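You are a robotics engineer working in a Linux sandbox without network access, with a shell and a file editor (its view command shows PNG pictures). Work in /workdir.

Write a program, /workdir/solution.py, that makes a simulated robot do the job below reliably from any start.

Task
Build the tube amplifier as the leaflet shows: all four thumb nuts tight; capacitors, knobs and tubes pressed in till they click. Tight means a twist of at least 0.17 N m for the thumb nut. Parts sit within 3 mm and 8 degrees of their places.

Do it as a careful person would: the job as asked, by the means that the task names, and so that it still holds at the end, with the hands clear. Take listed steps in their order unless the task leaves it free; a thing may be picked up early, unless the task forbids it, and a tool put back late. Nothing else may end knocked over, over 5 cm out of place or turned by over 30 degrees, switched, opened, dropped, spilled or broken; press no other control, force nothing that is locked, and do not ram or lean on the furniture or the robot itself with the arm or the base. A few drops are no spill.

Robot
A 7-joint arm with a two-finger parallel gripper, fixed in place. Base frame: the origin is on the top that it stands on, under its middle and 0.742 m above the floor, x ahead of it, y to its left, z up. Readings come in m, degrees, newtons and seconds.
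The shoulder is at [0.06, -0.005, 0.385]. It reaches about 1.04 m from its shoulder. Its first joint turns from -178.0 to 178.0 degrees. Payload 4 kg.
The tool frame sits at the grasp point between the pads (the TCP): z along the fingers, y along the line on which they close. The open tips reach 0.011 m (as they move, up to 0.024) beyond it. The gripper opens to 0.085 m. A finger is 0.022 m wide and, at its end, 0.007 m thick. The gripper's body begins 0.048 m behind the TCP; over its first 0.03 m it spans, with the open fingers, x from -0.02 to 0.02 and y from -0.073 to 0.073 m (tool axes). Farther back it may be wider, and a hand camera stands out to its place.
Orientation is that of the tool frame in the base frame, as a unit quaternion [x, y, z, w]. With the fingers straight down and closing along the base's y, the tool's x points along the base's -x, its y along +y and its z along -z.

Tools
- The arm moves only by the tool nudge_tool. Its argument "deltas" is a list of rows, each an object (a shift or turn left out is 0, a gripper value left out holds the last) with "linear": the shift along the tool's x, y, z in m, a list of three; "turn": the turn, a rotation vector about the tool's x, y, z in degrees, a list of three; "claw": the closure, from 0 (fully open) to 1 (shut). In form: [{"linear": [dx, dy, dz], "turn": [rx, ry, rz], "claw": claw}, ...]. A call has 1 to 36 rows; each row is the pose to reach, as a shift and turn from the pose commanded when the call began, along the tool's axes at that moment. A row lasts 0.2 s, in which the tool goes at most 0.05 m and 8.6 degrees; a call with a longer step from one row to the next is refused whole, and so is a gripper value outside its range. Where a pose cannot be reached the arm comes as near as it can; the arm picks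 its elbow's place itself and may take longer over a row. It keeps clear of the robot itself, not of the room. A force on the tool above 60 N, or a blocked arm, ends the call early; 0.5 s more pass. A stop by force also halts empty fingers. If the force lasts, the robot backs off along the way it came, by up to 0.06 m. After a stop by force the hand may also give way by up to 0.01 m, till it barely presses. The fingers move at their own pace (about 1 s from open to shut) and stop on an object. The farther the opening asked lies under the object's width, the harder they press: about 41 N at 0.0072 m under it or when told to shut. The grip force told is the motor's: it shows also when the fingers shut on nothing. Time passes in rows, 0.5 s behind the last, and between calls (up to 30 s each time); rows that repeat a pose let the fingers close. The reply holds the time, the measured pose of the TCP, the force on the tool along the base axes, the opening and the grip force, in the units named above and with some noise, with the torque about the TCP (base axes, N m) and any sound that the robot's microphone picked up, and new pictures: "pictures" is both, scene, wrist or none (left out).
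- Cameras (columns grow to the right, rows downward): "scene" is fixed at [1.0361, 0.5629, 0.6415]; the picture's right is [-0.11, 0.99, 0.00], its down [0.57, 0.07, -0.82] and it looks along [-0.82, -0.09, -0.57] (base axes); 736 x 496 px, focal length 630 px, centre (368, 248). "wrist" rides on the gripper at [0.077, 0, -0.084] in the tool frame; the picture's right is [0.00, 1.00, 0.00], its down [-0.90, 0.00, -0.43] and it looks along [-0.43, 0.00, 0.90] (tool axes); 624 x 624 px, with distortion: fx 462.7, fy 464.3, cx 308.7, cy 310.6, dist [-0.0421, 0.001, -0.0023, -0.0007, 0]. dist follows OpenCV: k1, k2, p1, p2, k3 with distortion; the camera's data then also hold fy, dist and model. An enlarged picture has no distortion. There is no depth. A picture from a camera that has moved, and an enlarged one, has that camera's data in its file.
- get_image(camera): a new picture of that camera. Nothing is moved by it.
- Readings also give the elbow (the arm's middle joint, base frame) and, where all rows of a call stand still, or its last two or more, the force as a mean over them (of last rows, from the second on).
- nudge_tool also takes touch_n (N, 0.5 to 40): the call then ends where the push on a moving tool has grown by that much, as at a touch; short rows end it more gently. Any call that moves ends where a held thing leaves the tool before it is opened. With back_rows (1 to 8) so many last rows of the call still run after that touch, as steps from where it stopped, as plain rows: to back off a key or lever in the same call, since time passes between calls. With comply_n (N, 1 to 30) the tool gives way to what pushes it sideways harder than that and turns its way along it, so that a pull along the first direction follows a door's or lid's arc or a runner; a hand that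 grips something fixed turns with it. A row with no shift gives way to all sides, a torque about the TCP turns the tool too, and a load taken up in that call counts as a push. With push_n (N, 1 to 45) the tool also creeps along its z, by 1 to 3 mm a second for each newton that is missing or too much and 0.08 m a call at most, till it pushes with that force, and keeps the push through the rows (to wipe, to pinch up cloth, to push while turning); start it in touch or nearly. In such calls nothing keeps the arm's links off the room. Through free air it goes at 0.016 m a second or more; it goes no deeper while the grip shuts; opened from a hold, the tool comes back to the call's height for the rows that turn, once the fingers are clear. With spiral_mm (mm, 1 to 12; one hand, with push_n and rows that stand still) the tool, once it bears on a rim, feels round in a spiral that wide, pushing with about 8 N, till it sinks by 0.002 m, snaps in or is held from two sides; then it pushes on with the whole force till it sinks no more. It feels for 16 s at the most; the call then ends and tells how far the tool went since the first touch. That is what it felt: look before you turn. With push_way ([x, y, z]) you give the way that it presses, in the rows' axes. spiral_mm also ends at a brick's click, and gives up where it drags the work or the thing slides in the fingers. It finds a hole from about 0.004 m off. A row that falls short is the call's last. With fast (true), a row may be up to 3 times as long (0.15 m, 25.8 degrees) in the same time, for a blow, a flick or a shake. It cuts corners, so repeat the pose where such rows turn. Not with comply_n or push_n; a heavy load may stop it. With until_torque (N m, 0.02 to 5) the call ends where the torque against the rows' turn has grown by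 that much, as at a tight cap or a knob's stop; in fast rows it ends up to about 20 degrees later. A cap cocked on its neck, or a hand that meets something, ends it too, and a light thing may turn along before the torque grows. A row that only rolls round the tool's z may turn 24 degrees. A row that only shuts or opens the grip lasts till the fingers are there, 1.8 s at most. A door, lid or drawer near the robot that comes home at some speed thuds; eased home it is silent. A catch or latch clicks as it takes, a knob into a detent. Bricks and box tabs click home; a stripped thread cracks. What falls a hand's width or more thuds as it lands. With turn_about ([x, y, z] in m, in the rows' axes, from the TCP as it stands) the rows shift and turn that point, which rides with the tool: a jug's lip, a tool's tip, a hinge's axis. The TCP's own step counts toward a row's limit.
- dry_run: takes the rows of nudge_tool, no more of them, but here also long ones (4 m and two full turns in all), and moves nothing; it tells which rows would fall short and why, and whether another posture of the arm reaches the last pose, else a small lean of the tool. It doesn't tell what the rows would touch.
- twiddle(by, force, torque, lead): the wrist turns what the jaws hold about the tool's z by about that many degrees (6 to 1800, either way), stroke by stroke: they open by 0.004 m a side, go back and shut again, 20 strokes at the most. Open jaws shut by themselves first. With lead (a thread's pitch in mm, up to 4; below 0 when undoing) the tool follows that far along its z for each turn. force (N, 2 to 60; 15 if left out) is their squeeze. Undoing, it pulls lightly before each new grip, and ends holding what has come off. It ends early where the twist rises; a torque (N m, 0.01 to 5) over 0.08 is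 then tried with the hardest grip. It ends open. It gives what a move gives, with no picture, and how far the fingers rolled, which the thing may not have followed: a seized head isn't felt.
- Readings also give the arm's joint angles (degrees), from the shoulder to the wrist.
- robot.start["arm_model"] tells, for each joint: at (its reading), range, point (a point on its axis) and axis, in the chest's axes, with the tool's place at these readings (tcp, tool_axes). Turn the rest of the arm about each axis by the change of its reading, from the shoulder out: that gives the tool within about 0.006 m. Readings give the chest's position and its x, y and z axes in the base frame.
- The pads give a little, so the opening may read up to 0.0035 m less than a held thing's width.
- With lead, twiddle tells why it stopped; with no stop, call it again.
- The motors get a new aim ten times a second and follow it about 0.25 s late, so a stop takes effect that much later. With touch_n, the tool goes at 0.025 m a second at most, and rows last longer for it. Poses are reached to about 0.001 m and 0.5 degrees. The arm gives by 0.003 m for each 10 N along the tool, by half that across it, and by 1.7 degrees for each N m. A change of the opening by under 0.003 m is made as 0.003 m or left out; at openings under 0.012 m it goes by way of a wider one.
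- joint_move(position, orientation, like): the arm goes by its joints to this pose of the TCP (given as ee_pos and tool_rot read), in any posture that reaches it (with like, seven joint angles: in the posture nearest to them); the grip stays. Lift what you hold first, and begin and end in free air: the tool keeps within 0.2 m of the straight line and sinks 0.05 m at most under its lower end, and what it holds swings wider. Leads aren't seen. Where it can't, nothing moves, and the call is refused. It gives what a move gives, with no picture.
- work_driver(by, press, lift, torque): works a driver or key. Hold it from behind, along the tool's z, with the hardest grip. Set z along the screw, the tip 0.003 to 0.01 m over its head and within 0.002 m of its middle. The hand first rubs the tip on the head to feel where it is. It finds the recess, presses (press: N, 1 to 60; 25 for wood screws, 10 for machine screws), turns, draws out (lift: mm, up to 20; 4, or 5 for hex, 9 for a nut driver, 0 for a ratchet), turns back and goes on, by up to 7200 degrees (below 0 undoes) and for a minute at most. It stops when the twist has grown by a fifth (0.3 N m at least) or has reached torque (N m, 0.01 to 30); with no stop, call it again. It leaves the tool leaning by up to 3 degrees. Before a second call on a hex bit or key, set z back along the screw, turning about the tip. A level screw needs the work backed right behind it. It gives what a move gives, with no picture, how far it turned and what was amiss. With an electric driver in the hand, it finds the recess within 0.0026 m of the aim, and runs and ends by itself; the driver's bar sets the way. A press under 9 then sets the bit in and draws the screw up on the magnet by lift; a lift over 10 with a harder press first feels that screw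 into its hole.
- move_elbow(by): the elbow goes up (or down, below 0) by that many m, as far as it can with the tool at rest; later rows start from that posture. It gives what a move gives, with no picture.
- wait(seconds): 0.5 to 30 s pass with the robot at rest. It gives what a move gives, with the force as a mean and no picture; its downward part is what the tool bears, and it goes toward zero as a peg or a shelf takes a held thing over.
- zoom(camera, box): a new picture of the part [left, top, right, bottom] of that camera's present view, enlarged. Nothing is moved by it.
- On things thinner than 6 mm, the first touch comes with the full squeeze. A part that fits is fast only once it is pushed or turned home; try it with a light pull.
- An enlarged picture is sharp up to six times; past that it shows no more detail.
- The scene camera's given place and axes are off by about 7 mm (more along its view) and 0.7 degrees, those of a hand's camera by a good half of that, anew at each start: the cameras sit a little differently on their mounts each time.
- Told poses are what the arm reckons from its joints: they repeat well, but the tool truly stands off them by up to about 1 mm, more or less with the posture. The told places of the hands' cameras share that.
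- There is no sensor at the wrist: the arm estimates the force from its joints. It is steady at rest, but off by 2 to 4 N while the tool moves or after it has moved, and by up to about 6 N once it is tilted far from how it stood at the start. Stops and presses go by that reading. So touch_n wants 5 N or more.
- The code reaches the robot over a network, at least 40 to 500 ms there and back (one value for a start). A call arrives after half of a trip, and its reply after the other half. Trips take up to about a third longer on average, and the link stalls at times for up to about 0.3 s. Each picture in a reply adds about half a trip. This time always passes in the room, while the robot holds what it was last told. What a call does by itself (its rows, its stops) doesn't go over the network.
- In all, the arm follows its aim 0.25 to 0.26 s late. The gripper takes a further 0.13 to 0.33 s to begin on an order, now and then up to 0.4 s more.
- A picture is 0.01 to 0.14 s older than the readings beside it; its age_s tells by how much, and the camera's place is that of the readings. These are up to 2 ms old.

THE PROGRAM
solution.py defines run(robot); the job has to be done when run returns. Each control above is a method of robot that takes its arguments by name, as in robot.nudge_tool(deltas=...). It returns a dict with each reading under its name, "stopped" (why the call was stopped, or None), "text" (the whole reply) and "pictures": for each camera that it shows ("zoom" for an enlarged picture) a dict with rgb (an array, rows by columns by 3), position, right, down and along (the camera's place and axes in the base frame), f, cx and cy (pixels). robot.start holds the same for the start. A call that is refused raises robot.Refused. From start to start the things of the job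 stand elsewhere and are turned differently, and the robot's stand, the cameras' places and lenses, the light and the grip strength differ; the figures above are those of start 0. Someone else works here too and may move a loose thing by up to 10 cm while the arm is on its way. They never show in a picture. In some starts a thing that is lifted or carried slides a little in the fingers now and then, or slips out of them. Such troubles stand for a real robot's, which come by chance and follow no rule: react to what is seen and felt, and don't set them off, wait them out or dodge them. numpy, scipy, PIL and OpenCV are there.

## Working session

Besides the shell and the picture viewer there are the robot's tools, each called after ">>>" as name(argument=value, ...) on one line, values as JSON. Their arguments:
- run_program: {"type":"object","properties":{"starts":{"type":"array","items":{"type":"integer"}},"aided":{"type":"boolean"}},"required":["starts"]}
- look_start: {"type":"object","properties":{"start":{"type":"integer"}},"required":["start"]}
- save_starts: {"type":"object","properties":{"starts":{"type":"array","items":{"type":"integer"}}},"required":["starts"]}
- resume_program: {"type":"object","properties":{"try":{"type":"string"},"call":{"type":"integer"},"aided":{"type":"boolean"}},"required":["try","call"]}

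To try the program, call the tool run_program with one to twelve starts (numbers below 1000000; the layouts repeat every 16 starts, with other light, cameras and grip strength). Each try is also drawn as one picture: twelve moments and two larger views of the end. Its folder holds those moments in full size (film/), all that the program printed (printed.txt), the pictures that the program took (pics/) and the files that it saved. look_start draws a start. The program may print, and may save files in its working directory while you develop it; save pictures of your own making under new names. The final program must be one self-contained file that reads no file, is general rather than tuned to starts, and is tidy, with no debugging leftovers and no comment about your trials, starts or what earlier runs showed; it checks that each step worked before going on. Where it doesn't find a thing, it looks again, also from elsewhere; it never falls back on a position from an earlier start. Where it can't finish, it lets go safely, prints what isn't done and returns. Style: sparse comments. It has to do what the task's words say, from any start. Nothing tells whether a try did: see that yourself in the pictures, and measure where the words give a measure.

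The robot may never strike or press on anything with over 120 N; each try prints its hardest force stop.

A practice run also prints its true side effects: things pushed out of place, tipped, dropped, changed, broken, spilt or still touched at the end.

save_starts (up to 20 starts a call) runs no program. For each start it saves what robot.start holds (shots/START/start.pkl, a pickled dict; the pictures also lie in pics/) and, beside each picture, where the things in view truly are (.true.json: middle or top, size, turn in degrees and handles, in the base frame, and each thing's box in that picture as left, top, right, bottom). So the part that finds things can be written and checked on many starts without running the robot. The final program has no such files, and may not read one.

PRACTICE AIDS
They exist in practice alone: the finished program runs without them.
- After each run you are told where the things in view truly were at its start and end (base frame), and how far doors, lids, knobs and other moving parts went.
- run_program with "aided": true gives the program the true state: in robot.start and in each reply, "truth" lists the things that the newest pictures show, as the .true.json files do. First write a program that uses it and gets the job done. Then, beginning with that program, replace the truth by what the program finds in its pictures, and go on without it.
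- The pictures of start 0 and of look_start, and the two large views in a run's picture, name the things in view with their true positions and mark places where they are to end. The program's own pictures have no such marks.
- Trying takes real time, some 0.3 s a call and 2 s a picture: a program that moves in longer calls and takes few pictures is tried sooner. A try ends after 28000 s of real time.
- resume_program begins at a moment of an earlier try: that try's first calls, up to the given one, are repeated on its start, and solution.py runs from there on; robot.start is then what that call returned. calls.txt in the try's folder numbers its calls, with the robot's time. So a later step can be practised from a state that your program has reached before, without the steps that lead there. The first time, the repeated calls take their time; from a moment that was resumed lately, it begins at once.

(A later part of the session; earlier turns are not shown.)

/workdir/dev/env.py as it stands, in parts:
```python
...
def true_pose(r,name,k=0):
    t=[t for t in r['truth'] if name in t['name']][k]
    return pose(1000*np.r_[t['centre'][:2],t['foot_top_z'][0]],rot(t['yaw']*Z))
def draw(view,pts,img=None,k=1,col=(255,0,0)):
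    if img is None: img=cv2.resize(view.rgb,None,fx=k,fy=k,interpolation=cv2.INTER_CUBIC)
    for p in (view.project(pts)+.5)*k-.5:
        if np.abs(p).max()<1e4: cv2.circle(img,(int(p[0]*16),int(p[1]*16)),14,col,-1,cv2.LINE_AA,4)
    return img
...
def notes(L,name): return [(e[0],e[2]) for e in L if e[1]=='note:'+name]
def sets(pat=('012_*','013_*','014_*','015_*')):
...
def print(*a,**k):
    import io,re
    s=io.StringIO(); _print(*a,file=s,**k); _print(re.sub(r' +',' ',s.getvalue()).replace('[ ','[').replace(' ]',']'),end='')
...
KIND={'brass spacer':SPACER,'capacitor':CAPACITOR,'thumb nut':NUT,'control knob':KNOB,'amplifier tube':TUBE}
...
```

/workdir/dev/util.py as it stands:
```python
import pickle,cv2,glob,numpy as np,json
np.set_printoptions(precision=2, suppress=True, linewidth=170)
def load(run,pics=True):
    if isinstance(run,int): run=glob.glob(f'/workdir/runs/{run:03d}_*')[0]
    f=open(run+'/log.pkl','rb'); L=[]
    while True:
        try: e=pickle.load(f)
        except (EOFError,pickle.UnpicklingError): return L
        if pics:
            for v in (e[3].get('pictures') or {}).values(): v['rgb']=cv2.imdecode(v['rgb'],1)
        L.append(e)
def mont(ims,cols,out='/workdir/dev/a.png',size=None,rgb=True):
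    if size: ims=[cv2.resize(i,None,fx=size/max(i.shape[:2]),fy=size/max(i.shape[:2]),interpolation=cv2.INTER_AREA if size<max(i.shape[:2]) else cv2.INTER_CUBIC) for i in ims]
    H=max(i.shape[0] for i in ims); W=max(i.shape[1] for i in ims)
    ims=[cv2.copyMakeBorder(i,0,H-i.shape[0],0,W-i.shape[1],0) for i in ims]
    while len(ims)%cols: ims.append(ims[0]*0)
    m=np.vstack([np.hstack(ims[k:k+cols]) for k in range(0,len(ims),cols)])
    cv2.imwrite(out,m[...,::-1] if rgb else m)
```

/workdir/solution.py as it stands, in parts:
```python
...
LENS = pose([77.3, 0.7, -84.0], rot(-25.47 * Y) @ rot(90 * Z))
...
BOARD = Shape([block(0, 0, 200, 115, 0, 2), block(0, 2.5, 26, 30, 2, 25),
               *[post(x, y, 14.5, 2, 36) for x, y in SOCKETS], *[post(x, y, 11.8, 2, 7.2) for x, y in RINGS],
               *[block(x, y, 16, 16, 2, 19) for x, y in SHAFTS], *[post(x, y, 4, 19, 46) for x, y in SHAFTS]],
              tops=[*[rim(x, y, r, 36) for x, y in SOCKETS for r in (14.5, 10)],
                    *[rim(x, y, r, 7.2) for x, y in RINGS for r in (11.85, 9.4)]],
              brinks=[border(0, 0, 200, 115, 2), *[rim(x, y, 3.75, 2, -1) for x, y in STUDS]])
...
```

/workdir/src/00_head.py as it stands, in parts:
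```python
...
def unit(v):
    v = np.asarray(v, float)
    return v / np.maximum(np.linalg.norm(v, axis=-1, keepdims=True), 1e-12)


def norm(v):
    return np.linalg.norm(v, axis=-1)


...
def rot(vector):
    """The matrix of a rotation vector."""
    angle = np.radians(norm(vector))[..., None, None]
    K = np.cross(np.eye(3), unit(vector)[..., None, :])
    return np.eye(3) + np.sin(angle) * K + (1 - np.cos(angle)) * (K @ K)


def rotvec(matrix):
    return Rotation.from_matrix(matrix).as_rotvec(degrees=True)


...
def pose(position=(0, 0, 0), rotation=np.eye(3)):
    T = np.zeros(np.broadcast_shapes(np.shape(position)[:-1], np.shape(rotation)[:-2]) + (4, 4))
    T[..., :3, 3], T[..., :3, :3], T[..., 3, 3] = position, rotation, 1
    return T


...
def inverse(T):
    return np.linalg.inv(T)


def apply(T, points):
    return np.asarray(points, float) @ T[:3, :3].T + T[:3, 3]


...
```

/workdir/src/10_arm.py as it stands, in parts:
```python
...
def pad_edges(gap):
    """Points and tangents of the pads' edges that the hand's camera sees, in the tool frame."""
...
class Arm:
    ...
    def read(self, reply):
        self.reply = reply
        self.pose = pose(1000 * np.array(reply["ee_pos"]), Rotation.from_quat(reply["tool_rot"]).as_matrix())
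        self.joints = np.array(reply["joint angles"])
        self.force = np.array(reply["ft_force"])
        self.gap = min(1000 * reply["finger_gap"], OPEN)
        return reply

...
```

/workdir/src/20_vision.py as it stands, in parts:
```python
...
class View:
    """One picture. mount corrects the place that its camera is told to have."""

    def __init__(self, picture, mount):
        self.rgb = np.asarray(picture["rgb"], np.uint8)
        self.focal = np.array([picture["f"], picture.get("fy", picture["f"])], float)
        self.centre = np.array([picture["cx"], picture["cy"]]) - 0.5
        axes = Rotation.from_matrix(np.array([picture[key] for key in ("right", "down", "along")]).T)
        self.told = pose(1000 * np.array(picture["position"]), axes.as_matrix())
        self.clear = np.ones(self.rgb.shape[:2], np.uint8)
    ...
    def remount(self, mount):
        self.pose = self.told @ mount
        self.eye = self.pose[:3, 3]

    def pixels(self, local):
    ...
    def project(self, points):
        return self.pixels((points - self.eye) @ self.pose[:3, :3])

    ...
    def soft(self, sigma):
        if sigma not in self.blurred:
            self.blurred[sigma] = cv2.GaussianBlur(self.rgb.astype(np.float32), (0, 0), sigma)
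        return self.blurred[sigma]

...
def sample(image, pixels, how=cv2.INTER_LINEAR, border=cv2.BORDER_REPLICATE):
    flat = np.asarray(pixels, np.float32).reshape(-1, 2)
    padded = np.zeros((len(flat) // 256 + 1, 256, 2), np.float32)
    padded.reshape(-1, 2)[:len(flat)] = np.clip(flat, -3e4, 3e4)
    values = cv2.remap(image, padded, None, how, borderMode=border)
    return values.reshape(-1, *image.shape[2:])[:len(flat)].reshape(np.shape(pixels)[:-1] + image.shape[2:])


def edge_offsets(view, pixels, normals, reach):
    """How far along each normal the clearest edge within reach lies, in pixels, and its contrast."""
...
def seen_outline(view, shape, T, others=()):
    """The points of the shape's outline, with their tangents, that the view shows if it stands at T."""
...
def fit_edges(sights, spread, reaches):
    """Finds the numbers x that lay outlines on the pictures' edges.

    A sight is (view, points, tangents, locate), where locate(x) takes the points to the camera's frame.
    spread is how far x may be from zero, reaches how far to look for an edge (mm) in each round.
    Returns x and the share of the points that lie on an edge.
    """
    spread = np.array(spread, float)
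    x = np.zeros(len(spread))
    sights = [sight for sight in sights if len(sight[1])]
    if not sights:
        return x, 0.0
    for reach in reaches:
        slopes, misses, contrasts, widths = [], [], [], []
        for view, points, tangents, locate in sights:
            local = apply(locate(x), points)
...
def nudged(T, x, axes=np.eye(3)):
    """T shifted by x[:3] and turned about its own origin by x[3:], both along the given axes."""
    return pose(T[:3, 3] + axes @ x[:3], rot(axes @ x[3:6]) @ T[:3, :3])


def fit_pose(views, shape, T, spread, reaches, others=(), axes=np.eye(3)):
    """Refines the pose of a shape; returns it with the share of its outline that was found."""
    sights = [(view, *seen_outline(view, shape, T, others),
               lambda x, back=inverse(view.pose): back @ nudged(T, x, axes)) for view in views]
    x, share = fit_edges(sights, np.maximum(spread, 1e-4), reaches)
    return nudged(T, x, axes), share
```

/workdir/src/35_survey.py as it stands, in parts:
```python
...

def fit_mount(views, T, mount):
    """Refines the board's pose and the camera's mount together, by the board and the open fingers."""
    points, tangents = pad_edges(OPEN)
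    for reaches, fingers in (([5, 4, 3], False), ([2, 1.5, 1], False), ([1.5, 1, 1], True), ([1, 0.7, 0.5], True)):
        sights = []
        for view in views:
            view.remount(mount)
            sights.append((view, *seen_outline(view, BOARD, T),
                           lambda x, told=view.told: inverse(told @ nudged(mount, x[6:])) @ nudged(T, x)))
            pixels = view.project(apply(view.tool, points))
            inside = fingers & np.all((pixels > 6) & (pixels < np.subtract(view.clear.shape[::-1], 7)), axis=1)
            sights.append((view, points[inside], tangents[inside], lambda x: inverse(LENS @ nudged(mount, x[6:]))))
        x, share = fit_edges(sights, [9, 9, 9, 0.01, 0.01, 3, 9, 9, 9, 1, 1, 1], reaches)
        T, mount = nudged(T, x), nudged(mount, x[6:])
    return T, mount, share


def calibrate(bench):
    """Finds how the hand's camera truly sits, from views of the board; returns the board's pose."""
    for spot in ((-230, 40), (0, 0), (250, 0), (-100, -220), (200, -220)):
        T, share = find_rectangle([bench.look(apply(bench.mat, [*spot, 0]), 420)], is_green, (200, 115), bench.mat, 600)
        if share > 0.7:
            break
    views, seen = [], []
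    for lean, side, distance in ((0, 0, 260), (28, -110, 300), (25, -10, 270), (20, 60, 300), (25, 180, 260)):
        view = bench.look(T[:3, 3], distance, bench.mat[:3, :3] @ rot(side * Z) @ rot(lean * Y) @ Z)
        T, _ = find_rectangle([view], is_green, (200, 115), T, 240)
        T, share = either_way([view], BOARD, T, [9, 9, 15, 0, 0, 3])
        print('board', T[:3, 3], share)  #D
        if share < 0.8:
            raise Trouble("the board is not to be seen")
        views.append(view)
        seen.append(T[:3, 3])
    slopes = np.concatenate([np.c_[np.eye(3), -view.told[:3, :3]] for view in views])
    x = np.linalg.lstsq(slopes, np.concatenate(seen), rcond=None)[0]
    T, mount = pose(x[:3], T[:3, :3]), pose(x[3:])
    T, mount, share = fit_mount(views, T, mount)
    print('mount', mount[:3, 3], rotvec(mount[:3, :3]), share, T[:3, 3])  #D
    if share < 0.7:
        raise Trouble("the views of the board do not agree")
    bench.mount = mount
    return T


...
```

View /workdir/dev/a.png

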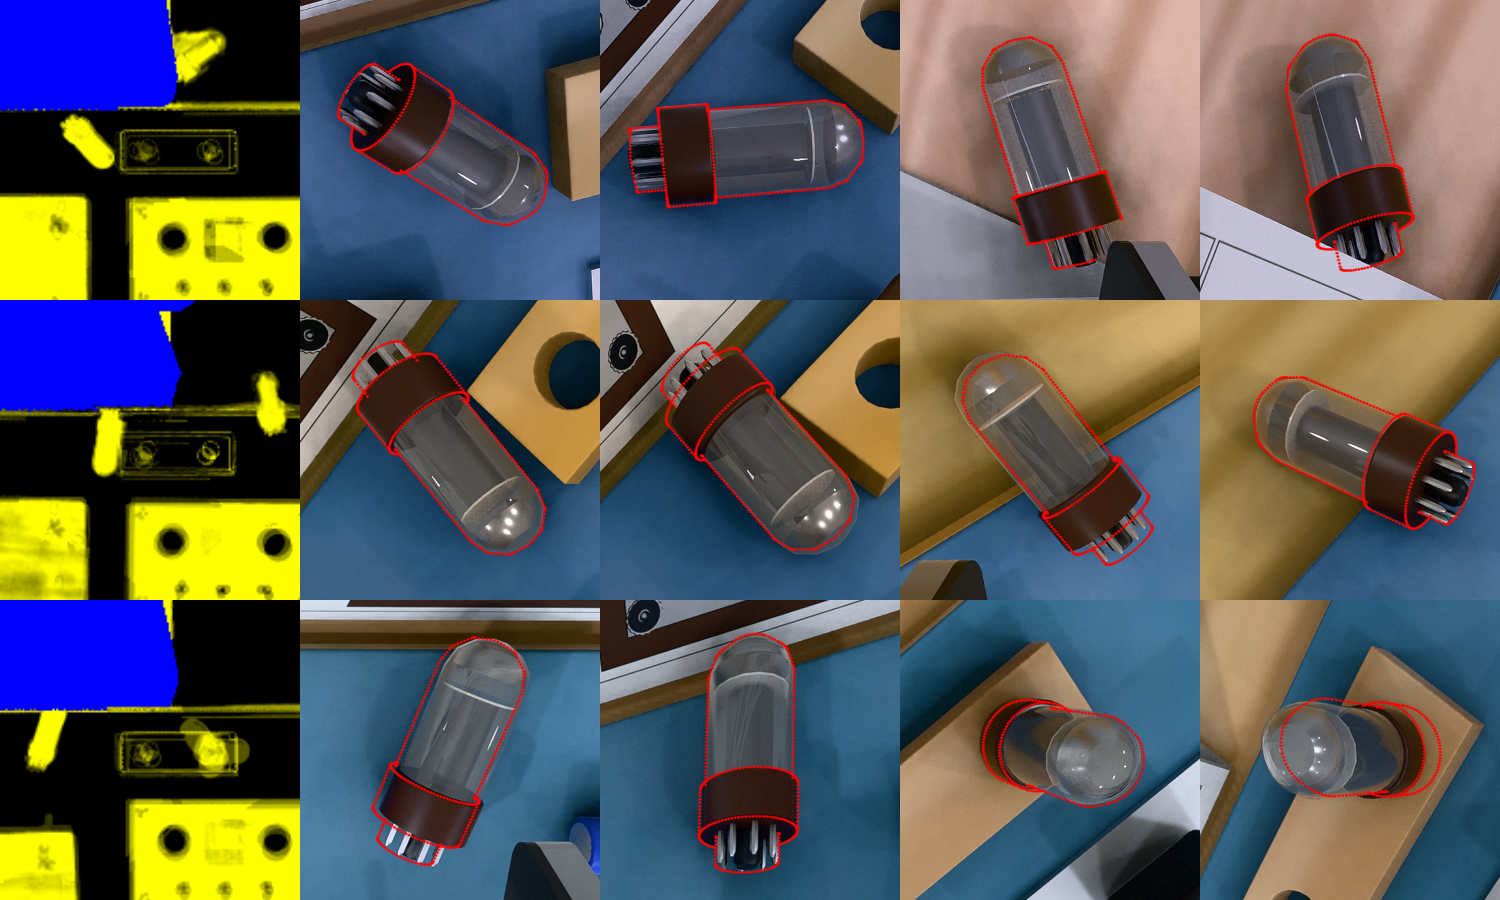

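```bash
cd /workdir; python3 - <<'E'
s=open('src/20_vision.py').read()
s=s.replace('''        self.eye = self.pose[:3, 3]
''','''        self.eye, self.back = self.pose[:3, 3], inverse(self.pose)
''').replace("return self.pixels((points - self.eye) @ self.pose[:3, :3])","return self.pixels(apply(self.back, points))")
s=s.replace("lambda x, back=inverse(view.pose)","lambda x, back=view.back")
s=s.replace("mount corrects the place that its camera is told to have","mount corrects the place and the lens that its camera is told to have")
open('src/20_vision.py','w').write(s)
s=open('src/35_survey.py').read()
i=s.index('def fit_mount'); j=s.index('def calibrate')
s=s[:i]+'''def fit_mount(views, T, mount, lens):
    """Refines the board's pose and the camera's mount by the board and the open fingers.

    With lens, the board's height is taken as known and the lens is fitted in its place.
    """
    def changed(x):
        return nudged(mount, x[6:]) @ pose(rotation=np.eye(3) + np.array([[x[12], 0, x[14]], [0, x[13], x[15]], 0 * X]) / 100)

    points, tangents = pad_edges(OPEN)
    spread = [9, 9, 0.01 if lens == 1 else 9, 0.01, 0.01, 3, 9, 9, 9, 1, 1, 1] + [0.5 if lens else 1e-4] * 4
    for reaches, fingers in (([5, 4, 3], False), ([2, 1.5, 1], False), ([1.5, 1, 1], True), ([1, 0.7, 0.5], True)):
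        sights = []
        for view in views:
            view.remount(mount)
            sights.append((view, *seen_outline(view, BOARD, T),
                           lambda x, told=view.told: inverse(told @ changed(x)) @ nudged(T, x)))
            pixels = view.project(apply(view.tool, points))
            inside = fingers & np.all((pixels > 6) & (pixels < np.subtract(view.clear.shape[::-1], 7)), axis=1)
            sights.append((view, points[inside], tangents[inside], lambda x: inverse(LENS @ changed(x))))
        x, share = fit_edges(sights, spread, reaches)
        T, mount = nudged(T, x), changed(x)
    return T, mount, share


'''+s[j:]
open('src/35_survey.py','w').write(s)
E
cat > dev/t2.py <<'E'
from env import *
res=pickle.load(open('dev/fits.pkl','rb'))
for s,L,c,V in sets():
    k=notes(L,'calib')[0][0]; views=[v for i,v in V.items() if i<=k][-5:]; Tt=true_pose(L[0][3],'circuit')
    for lens in (0,1,2):
        T=c['board'].copy(); T[2,3]=Tt[2,3]
        T,m,share=fit_mount(views,T,c['mount'],lens); Q,R_=np.linalg.qr(m[:3,:3]); R_=R_*np.sign(np.diag(R_))[:,None]
        E=[]
        for s2,t,ns,P in res:
            if s2==s and t['name'] in('brass spacer','capacitor'):
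                vs=[V[n] for n in ns]
                for v in vs: v.remount(m)
                P=P.copy(); P[:3,3]=1000*np.array(t['centre'])
                P2,sh=fit_pose(vs,KIND[t['name']],P,[3,3,3,1,1,1],[2.5,2,1,.6]); E.append(np.r_[(P2-P)[:3,3],sh])
        print(s,lens,round(share,2),(T-Tt)[:3,3],'m',m[:3,3],100*np.array([R_[0,0]-1,R_[1,1]-1,R_[0,2],R_[1,2]]),'parts',np.mean(E,0),np.std(E,0)[:3])
E
python3 dev/t2.py
```

```text
23 0 0.98 [0.52 -0.32 0.04] m [1.01 1.43 7.4] [-0. 0. 0. 0.] parts [0.25 0.04 -0.68 0.93] [0.34 0.45 0.46]
23 1 0.98 [0.54 -0.33 0.01] m [1.07 1.46 7.69] [0.25 0.23 0.15 -0.23] parts [0.34 0.03 -0.61 0.91] [0.33 0.49 0.46]
23 2 0.98 [0.47 -0.38 0.21] m [1.04 1.42 7.76] [0.35 0.31 0.13 -0.15] parts [0.33 0. -0.49 0.92] [0.31 0.48 0.43]
11 0 0.96 [-0.72 0.29 -0.93] m [-2.51 1.33 -9.1] [-0. 0. -0. -0.] parts [-0.75 0.53 -0.67 0.8] [0.4 0.32 0.37]
11 1 0.93 [-0.7 -0.07 -0.01] m [-2.36 0.98 -8.69] [0.41 0.71 -0.02 0.1] parts [-0.67 0.51 -0.15 0.84] [0.38 0.34 0.47]
11 2 0.96 [-0.81 0.38 -1.23] m [-2.58 1.29 -9.12] [-0.2 0.05 -0.14 -0.55] parts [-0.82 0.51 -1.13 0.81] [0.44 0.31 0.42]
35 0 0.96 [-0.27 0.42 -0.34] m [-3.59 4.93 1.4] [0. -0. -0. -0.] parts [-0.55 0.21 -0.54 0.79] [0.29 0.24 0.53]
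35 1 0.96 [-0.22 0.19 0.] m [-3.65 4.94 1.83] [0.41 0.12 0.12 0.09] parts [-0.59 0.12 -0.15 0.81] [0.32 0.25 0.57]
35 2 0.96 [-0.23 0.28 -0.16] m [-3.65 4.98 1.76] [0.32 0.04 0.12 0.04] parts [-0.58 0.14 -0.26 0.81] [0.31 0.22 0.56]
38 0 0.87 [-0.25 -0.27 -0.05] m [-4.34 2.47 4.98] [-0. 0. 0. 0.] parts [-1.26 0.51 0.08 0.78] [0.41 0.24 0.43]
38 1 0.86 [-0.25 -0.24 0.] m [-4.37 2.36 5.14] [0.09 0.2 -0.33 0.23] parts [-1.19 0.56 0.08 0.77] [0.47 0.17 0.39]
38 2 0.87 [-0.35 -0.4 0.76] m [-4.25 2.18 5.46] [0.5 0.56 -0.35 0.53] parts [-1.14 0.5 0.56 0.81] [0.44 0.12 0.34]
42 0 0.98 [0.46 0.31 0.1] m [1.36 -0.33 3.75] [-0. 0. 0. -0.] parts [0.45 0.57 -0.03 0.9] [0.44 0.3 0.11]
42 1 0.98 [0.4 0.37 0.] m [1.36 -0.34 3.91] [0.05 0.15 -0.01 -0.37] parts [0.4 0.54 -0.18 0.9] [0.41 0.31 0.11]
42 2 0.98 [0.45 0.33 0.13] m [1.38 -0.36 3.94] [0.11 0.19 0.02 -0.29] parts [0.45 0.54 -0.08 0.91] [0.42 0.32 0.11]
44 0 0.81 [0.69 -1.85 4.11] m [-0.7 2.92 1.08] [0. 0. 0. 0.] parts [0.32 -0.67 0.47 0.63] [0.13 0.54 0.52]
44 1 0.73 [1.15 -1.1 0.] m [0.13 1.15 4.99] [0.09 -0.09 -0.13 0.18] parts [1.18 -1.92 0.84 0.65] [0.65 0.2 0.36]
44 2 0.85 [0.67 -1.79 3.38] m [-0.97 0.98 5.6] [1.64 1.2 0.59 1.04] parts [0.65 -1.44 1.81 0.65] [0.64 0.32 1.01]
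45 0 0.95 [-0.1 0.09 0.16] m [-1.24 5.02 -4.03] [-0. 0. 0. 0.] parts [-0.17 0.26 -0.06 0.89] [0.36 0.29 0.05]
45 1 0.94 [-0.14 0.23 0.] m [-1.27 5.03 -3.81] [0.07 0.24 0. -0.45] parts [-0.09 0.35 -0.34 0.83] [0.41 0.28 0.09]
45 2 0.95 [-0.08 0.05 0.46] m [-1.19 4.93 -3.7] [0.25 0.38 0.14 -0.15] parts [-0.12 0.23 0.05 0.86] [0.32 0.3 0.12]
46 0 0.98 [0.45 0.09 0.12] m [-2.62 5.54 -3.63] [-0. 0. -0. -0.] parts [0.14 0.23 -0.52 0.89] [0.36 0.23 0.32]
46 1 0.98 [0.41 0.24 0.] m [-2.68 5.52 -3.4] [0.08 0.29 -0.09 -0.48] parts [0.19 0.29 -0.79 0.84] [0.4 0.28 0.34]
46 2 0.99 [0.44 0.1 0.22] m [-2.63 5.46 -3.31] [0.2 0.37 -0.05 -0.37] parts [0.16 0.24 -0.6 0.89] [0.37 0.25 0.3]
47 0 0.97 [0.22 -0.17 -0.21] m [0.4 2.58 2.18] [-0. 0. 0. -0.] parts [-0.06 -0.21 -0.54 0.8] [0.35 0.18 0.19]
47 1 0.97 [0.24 -0.21 0.] m [0.5 2.47 2.59] [0.3 0.38 -0.01 -0.21] parts [-0. -0.26 -0.47 0.84] [0.31 0.19 0.14]
47 2 0.97 [0.25 -0.25 0.07] m [0.52 2.45 2.63] [0.34 0.41 -0.05 -0.17] parts [-0. -0.28 -0.42 0.84] [0.29 0.2 0.15]
49 0 0.98 [-0.39 0.35 0.48] m [1.33 3.08 -2.76] [0. -0. -0. -0.] parts [-0.82 0.68 0.31 0.78] [0.05 0.32 0.34]
49 1 0.96 [-0.31 0.55 0.01] m [1.03 3.17 -2.58] [-0.04 0.04 -0.31 -0.81] parts [-1.05 0.69 -0.22 0.81] [0.24 0.22 0.58]
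49 2 0.98 [-0.39 0.39 0.44] m [1.22 3.1 -2.42] [0.19 0.23 -0.24 -0.57] parts [-0.99 0.68 0.11 0.81] [0.13 0.28 0.49]
```

```bash
cd /workdir; cat > dev/t2.py <<'E'
from env import *
ims=[]
for s,L,c,V in sets(('013_start44','013_start38')):
    k=notes(L,'calib')[0][0]; views=[v for i,v in V.items() if i<=k][-5:]; Tt=true_pose(L[0][3],'circuit')
    print([t for t in L[0][3]['truth'] if 'circuit' in t['name']], {a:b for a,b in L[0][3]['pictures']['wrist'].items() if a in('f','fy','cx','cy','dist')})
    T=c['board'].copy(); T[2,3]=Tt[2,3]
    T,m,share=fit_mount(views,T,c['mount'],1)
    for v in views:
        v.remount(m); P,sh=fit_pose([v],BOARD,T,[5,5,9,0,0,2],[3,2,1,.6,.5]); P2,sh2=fit_pose([v],BOARD,P,[5,5,9,2,2,2],[2,1,.6,.5])
        e=[e for e in L if e[0]==v.n and e[1]=='zoom'][0]; pic=e[3]['pictures']['zoom']; q=[e for e in L if e[0]==v.n-1][0][3]['joint angles']
        print(s,v.n,(P-T)[:3,3],round(sh,2),rotvec(P2[:3,:3]@T[:3,:3].T),round(sh2,2),pic['f'],pic['cx'],pic['cy'],pic.get('age_s'),np.round(q))
        if s=='44': ims.append(draw(v,np.r_[apply(T,seen_outline(v,BOARD,T)[0]),apply(v.tool,pad_edges(OPEN)[0])]))
mont(ims,3)
E
python3 dev/t2.py
```

```text
[{'name': 'circuit board', 'centre': [0.239, 0.364, 0.03], 'size': [0.2, 0.115, 0.046], 'yaw': -5.0, 'tilt': 0, 'foot_top_z': [0.007, 0.053]}] {'f': 462.7, 'cx': 308.7, 'cy': 310.6, 'fy': 464.3, 'dist': array([-0.04, 0. , -0. , -0. , 0.])}
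38 14 [0.25 0.08 0.04] 0.98 [-0.1 -0.18 -0.07] 0.99 442.1 307.8 308.2 0.037 [88. 28. 23. 141. 35. -7. -55.]
38 16 [0.39 -0.41 -0.16] 0.97 [-0.44 -0.19 -0.11] 0.96 442.1 307.8 308.2 0.028 [55. 21. -26. 140. -95. -22. 31.]
38 19 [-0.28 0.22 -0.18] 0.97 [-0.08 0.07 -0.06] 0.97 442.1 307.8 308.2 0.019 [34. 32. -26. 122. -156. -21. 110.]
38 22 [-0.22 0.19 -0.1] 1.0 [0.1 -0.06 -0.01] 1.0 442.1 307.8 308.2 0.044 [58. 30. -10. 110. -165. -36. 152.]
38 24 [0.04 -0.05 -0.07] 0.96 [0.17 -0.13 -0.02] 0.97 442.1 307.8 308.2 0.025 [58. 28. -20. 137. -91. -17. 153.]
[{'name': 'circuit board', 'centre': [0.159, 0.391, 0.03], 'size': [0.2, 0.115, 0.046], 'yaw': 9.0, 'tilt': 0, 'foot_top_z': [0.007, 0.053]}] {'f': 462.7, 'cx': 308.7, 'cy': 310.6, 'fy': 464.3, 'dist': array([-0.04, 0. , -0. , -0. , 0.])}
44 6 [-0.07 0.72 0.27] 0.99 [0.19 0.12 -0.01] 1.0 442.1 307.8 308.2 0.017 [83. 27. 4. 141. -12. -8. 2.]
44 9 [0.26 -0.05 -0.19] 0.99 [0.09 -0.05 -0.04] 0.99 442.1 307.8 308.2 0.026 [58. 21. -31. 139. -102. -20. 31.]
44 12 [-0.73 -0.12 -0.44] 0.99 [-0.1 -0.12 -0.01] 0.98 442.1 307.8 308.2 0.03 [52. 34. -23. 115. -158. -31. 99.]
44 15 [-0.95 -0.02 0.24] 1.0 [0.04 -0.14 0.01] 1.0 442.1 307.8 308.2 0.036 [66. 32. -14. 106. -170. -45. 165.]
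44 18 [0.16 0.02 -0.14] 0.98 [0.25 0.14 0.06] 0.99 442.1 307.8 308.2 0.036 [61. 30. -30. 135. -100. -21. 170.]
```

View /workdir/dev/a.png

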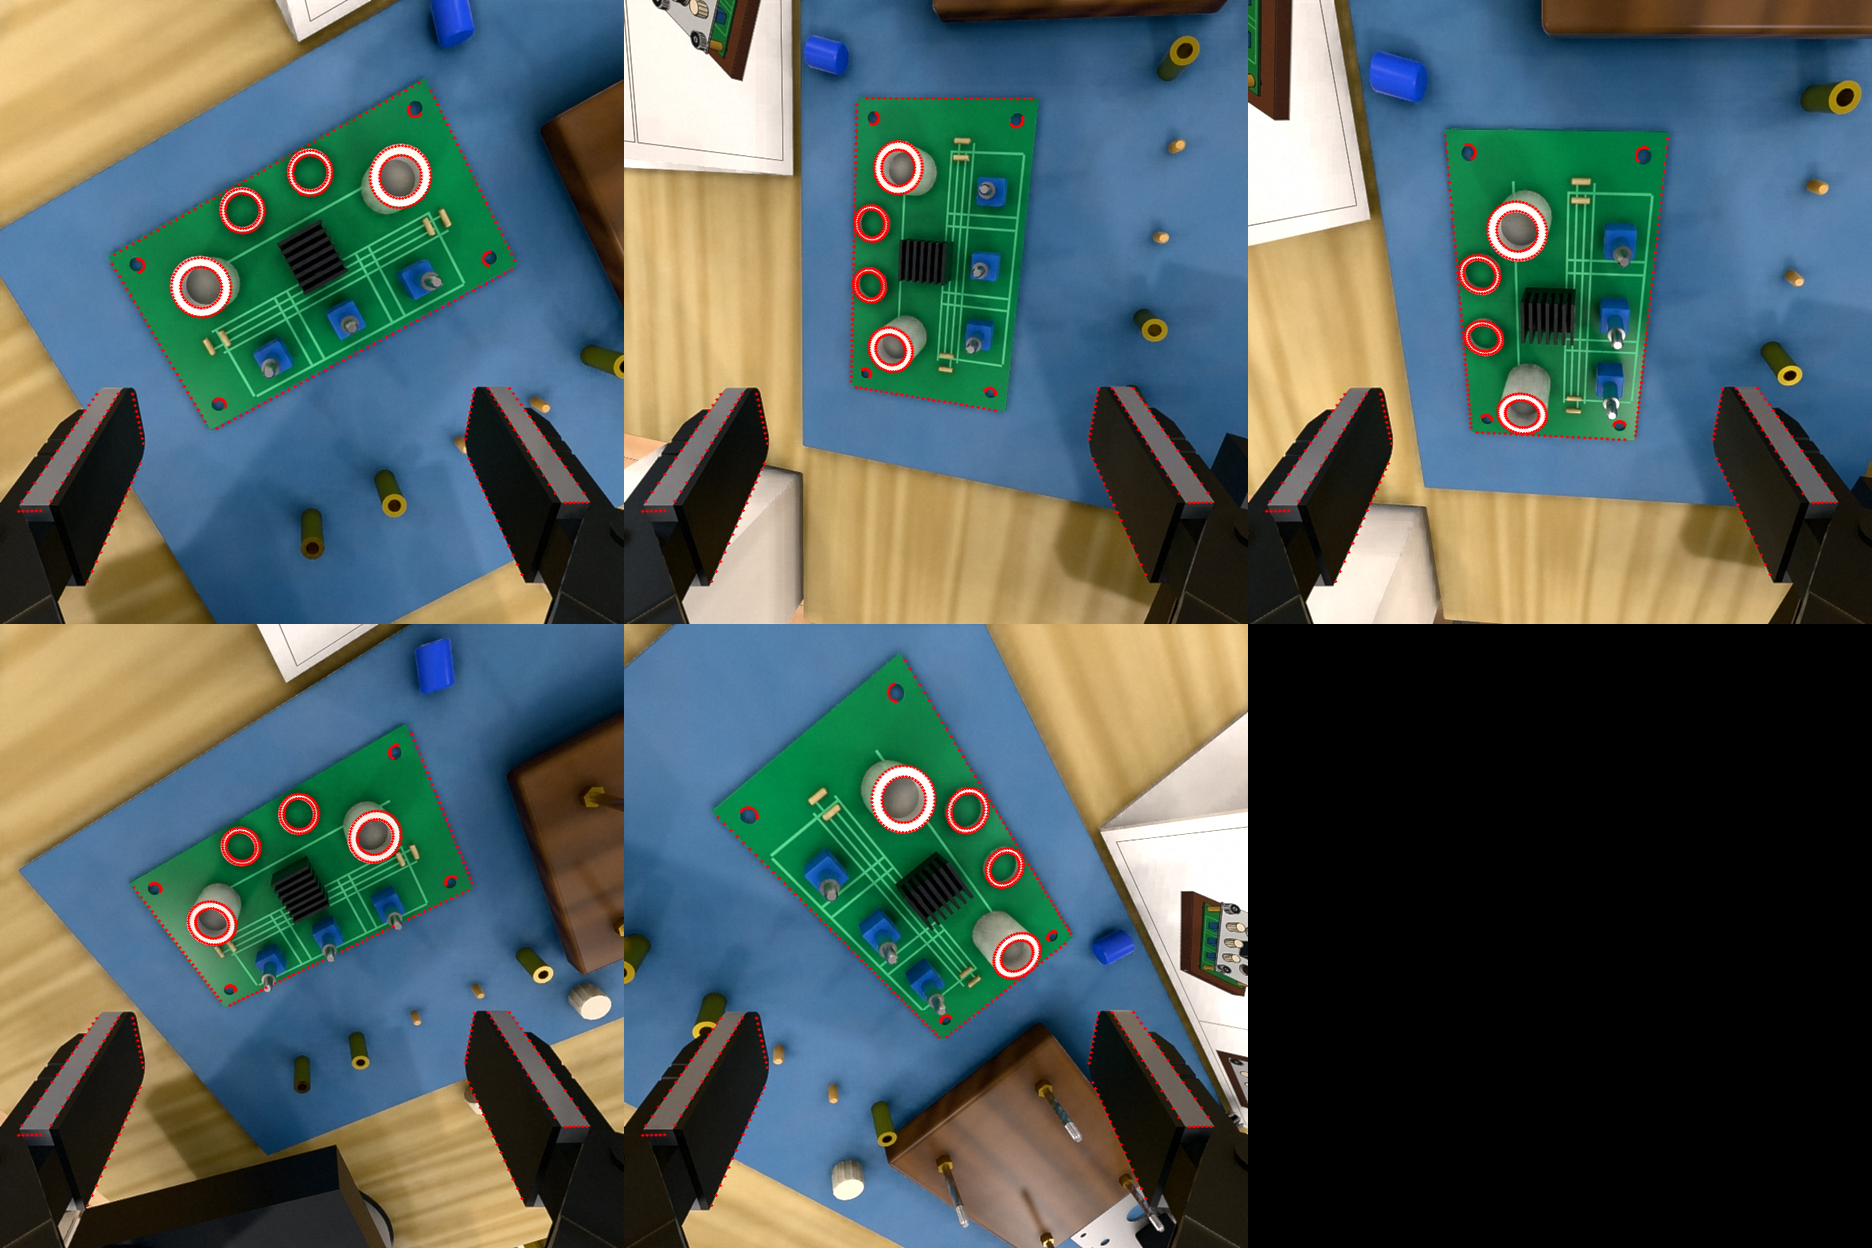

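```bash
cd /workdir; python3 - <<'E'
s=open('src/35_survey.py').read()
i=s.index('def fit_mount'); j=s.index('def calibrate')
s=s[:i]+'''def fit_mount(views, T, mount, reaches, fingers):
    """Refines the camera's mount and the board's pose together; with the open fingers in view, the lens too."""
    def changed(x):
        lens = np.eye(3) + np.array([[x[12], 0, x[13]], [0, x[12], x[14]], [0, 0, 0]]) / 100
        return nudged(mount, x[6:]) @ pose(rotation=lens)

    points, tangents = pad_edges(OPEN)
    sights = []
    for view in views:
        view.remount(mount)
        sights.append((view, *seen_outline(view, BOARD, T),
                       lambda x, told=view.told: inverse(told @ changed(x)) @ nudged(T, x)))
        if fingers:
            sights.append((view, points, tangents, lambda x: inverse(LENS @ changed(x))))
    x, share = fit_edges(sights, [9, 9, 0 if fingers else 9, 0, 0, 3, 9, 9, 9, 1, 1, 1] + [0.3 * fingers] * 3, reaches)
    return nudged(T, x), changed(x), share


def match_fingers(views, mount, distance=280):
    """Of the mounts that see the same at that distance, the one that lays the pads' edges best on the pictures."""
    shifts = np.array(list(itertools.product(*[np.arange(-4, 4.1, 0.4)] * 2, np.arange(-6, 6.1, 0.6))))
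    zooms = np.eye(3) - shifts[:, 2, None, None] / distance * np.diag(Z)
    mounts = mount @ pose(shifts, rot(np.degrees(np.cross(shifts, Z) / distance)) @ zooms)
    points, tangents = pad_edges(OPEN)
    back = inverse(LENS @ mounts)
    start, end = (views[0].pixels(p @ np.swapaxes(back[:, :3, :3], 1, 2) + back[:, None, :3, 3])
                  for p in (points, points + tangents))
    across = unit(end - start)[..., ::-1] * [1, -1]
    steps = [norm(sample(view.soft(1), start + across) - sample(view.soft(1), start - across)) for view in views]
    return mounts[np.sqrt(steps).sum((0, 2)).argmax()]


def refine_mount(views, T, mount):
    T, mount, _ = fit_mount(views, T, match_fingers(views, mount), [1.5, 1, 0.7], True)
    return fit_mount(views, T, mount, [0.7, 0.5], True)


'''+s[j:]
open('src/35_survey.py','w').write(s)
s=open('src/20_vision.py').read()
s=s.replace("spread = np.array(spread, float)","spread = np.maximum(spread, 1e-4)").replace("fit_edges(sights, np.maximum(spread, 1e-4), reaches)","fit_edges(sights, spread, reaches)")
open('src/20_vision.py','w').write(s)
E
cat > dev/t2.py <<'E'
from env import *
res=pickle.load(open('dev/fits.pkl','rb'))
for s,L,c,V in sets():
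    k,c0=notes(load(glob.glob(f'runs/01[23]_start{s}')[0],False),'calib')[0]; views=[v for i,v in V.items() if i<=k][-6:]; Tt=true_pose(L[0][3],'circuit')
    T,m,share=fit_mount(views,c0['board'],c0['mount'],[3,2,1.5,1],False); z0=(T-Tt)[2,3]
    m=m@pose(z0*Z); T[2,3]=Tt[2,3]; m0=m
    T,m,share=refine_mount(views,T,m); Q,R_=np.linalg.qr(m[:3,:3]); R_=R_*np.sign(np.diag(R_))[:,None]; R_/=R_[2,2]
    E=[]
    for s2,t,ns,P in res:
        if s2==s and t['name'] in('brass spacer','capacitor'):
            vs=[V[n] for n in ns]
            for v in vs: v.remount(m)
            P=P.copy(); P[:3,3]=1000*np.array(t['centre'])
            P2,sh=fit_pose(vs,KIND[t['name']],P,[3,3,3,1,1,1],[2.5,2,1,.6]); E.append(np.r_[(P2-P)[:3,3],sh])
    print(s,round(z0,1),round(share,2),(T-Tt)[:2,3],'m',(m-m0)[:3,3],100*np.array([R_[0,0]-1,R_[0,2],R_[1,2]]),'parts',np.mean(E,0),np.std(E,0)[:3])
    pickle.dump((T,m,share),open(glob.glob(f'runs/01[23]_start{s}')[0]+'/cal.pkl','wb'))
E
python3 dev/t2.py
```

```text
23 0.2 0.98 [0.49 -0.34] m [-0.17 0.06 0.25] [0.12 0.17 -0.02] parts [0.32 -0. -0.56 0.91] [0.31 0.47 0.49]
11 -1.8 0.94 [-0.53 -0.02] m [0.95 1.08 1.02] [0.4 -0.01 0.44] parts [-0.6 0.42 0.07 0.83] [0.41 0.33 0.39]
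35 0.8 0.95 [-0.29 0.43] m [-0.04 -1.78 0.45] [0.29 -0.04 -0.2] parts [-0.38 0.15 -0.33 0.68] [0.39 0.34 0.43]
38 1.0 0.86 [-0.24 -0.2] m [-0.08 -1.36 0.53] [0.26 -0.41 0.25] parts [-1.08 0.53 0.21 0.79] [0.42 0.13 0.34]
42 -0.3 0.96 [0.55 0.44] m [0.2 1.12 -0.14] [-0.06 0. -0.19] parts [0.5 0.59 -0.09 0.86] [0.44 0.27 0.27]
44 4.7 0.73 [1.14 -1.32] m [-1.04 -1.4 -1.21] [-0.45 -0.48 0.22] parts [0.45 -0.78 0.4 0.85] [0.31 0.6 0.68]
45 0.4 0.94 [-0.12 0.17] m [0.1 -0.06 -0.01] [0.01 -0.03 -0.07] parts [-0.15 0.3 -0.14 0.88] [0.39 0.29 0.05]
46 -0.1 0.98 [0.47 0.1] m [-0.25 0.77 -0.01] [0. -0.15 0.01] parts [0.09 0.17 -0.48 0.9] [0.35 0.24 0.34]
47 0.2 0.97 [0.26 -0.21] m [0.43 -0.55 0.6] [0.26 -0.11 -0.08] parts [-0.01 -0.24 -0.45 0.82] [0.31 0.2 0.17]
49 0.5 0.97 [-0.43 0.39] m [-0.1 0.41 -0.41] [-0.13 -0.32 -0.48] parts [-1.15 0.69 -0.06 0.81] [0.19 0.29 0.51]
```

```bash
cd /workdir; cat > dev/t2.py <<'E'
from env import *
ims=[]
for s,L,c,V in sets():
    views=[V[n] for n,_ in notes(L,'survey')]; P,Tn=pad_edges(OPEN); O=[]
    for v in views:
        a,b=v.project(apply(v.tool,P)),v.project(apply(v.tool,P+Tn)); n=unit(b-a)[:,::-1]*[1,-1]
        O.append(edge_offsets(v,a,n,3)[0])
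    O=np.median(O,0); print(s,np.array([np.median(x) for x in np.split(O,np.cumsum([16,16,6,16,10]*2)[:-1])]).round(1))
    if s in('44','38','46'):
        v.rgb=np.median([u.rgb for u in views],0).astype(np.uint8); v.rgb=(255*(v.rgb/255)**.6).astype(np.uint8)
        im=draw(v,apply(v.tool,P),k=2)[750:1200]; ims.append(np.hstack([im[:,:320],im[:,-340:]]))
mont(ims,3)
E
python3 dev/t2.py
```

```text
23 [0. -0. 0. 0.1 0.8 -0. -0.1 0.1 -0. -1.]
11 [-0. -0. 0.1 0.1 0.5 -0.1 -0.1 -0. -0. -0.3]
35 [0.2 -0.2 -2.7 -0.1 -0.9 0. 0.1 0.1 -0.1 -0.7]
38 [-0.3 0.2 -0. 0.4 0.8 0. -0.1 0.5 -0.1 -0.2]
42 [0. -0. -0. 0. 0.8 -0.1 0. -0. -0.1 -0.9]
44 [-0.1 0.1 0.1 0.2 1.2 -0.1 0.1 0.1 0.2 -1.]
45 [-0.4 0.1 0.1 0.3 0.8 0.1 -0.3 -0. -0.3 -0.5]
46 [-0.1 0. 0.1 0.2 0.8 -0. -0.1 -0. -0. -0.7]
47 [-0.2 0.1 0. 0.3 0.7 -0. 0.1 1.5 -0.1 0.]
49 [0.1 -0.1 0. 0. 0.9 -0.2 0.1 -0. -0. -0.8]
```

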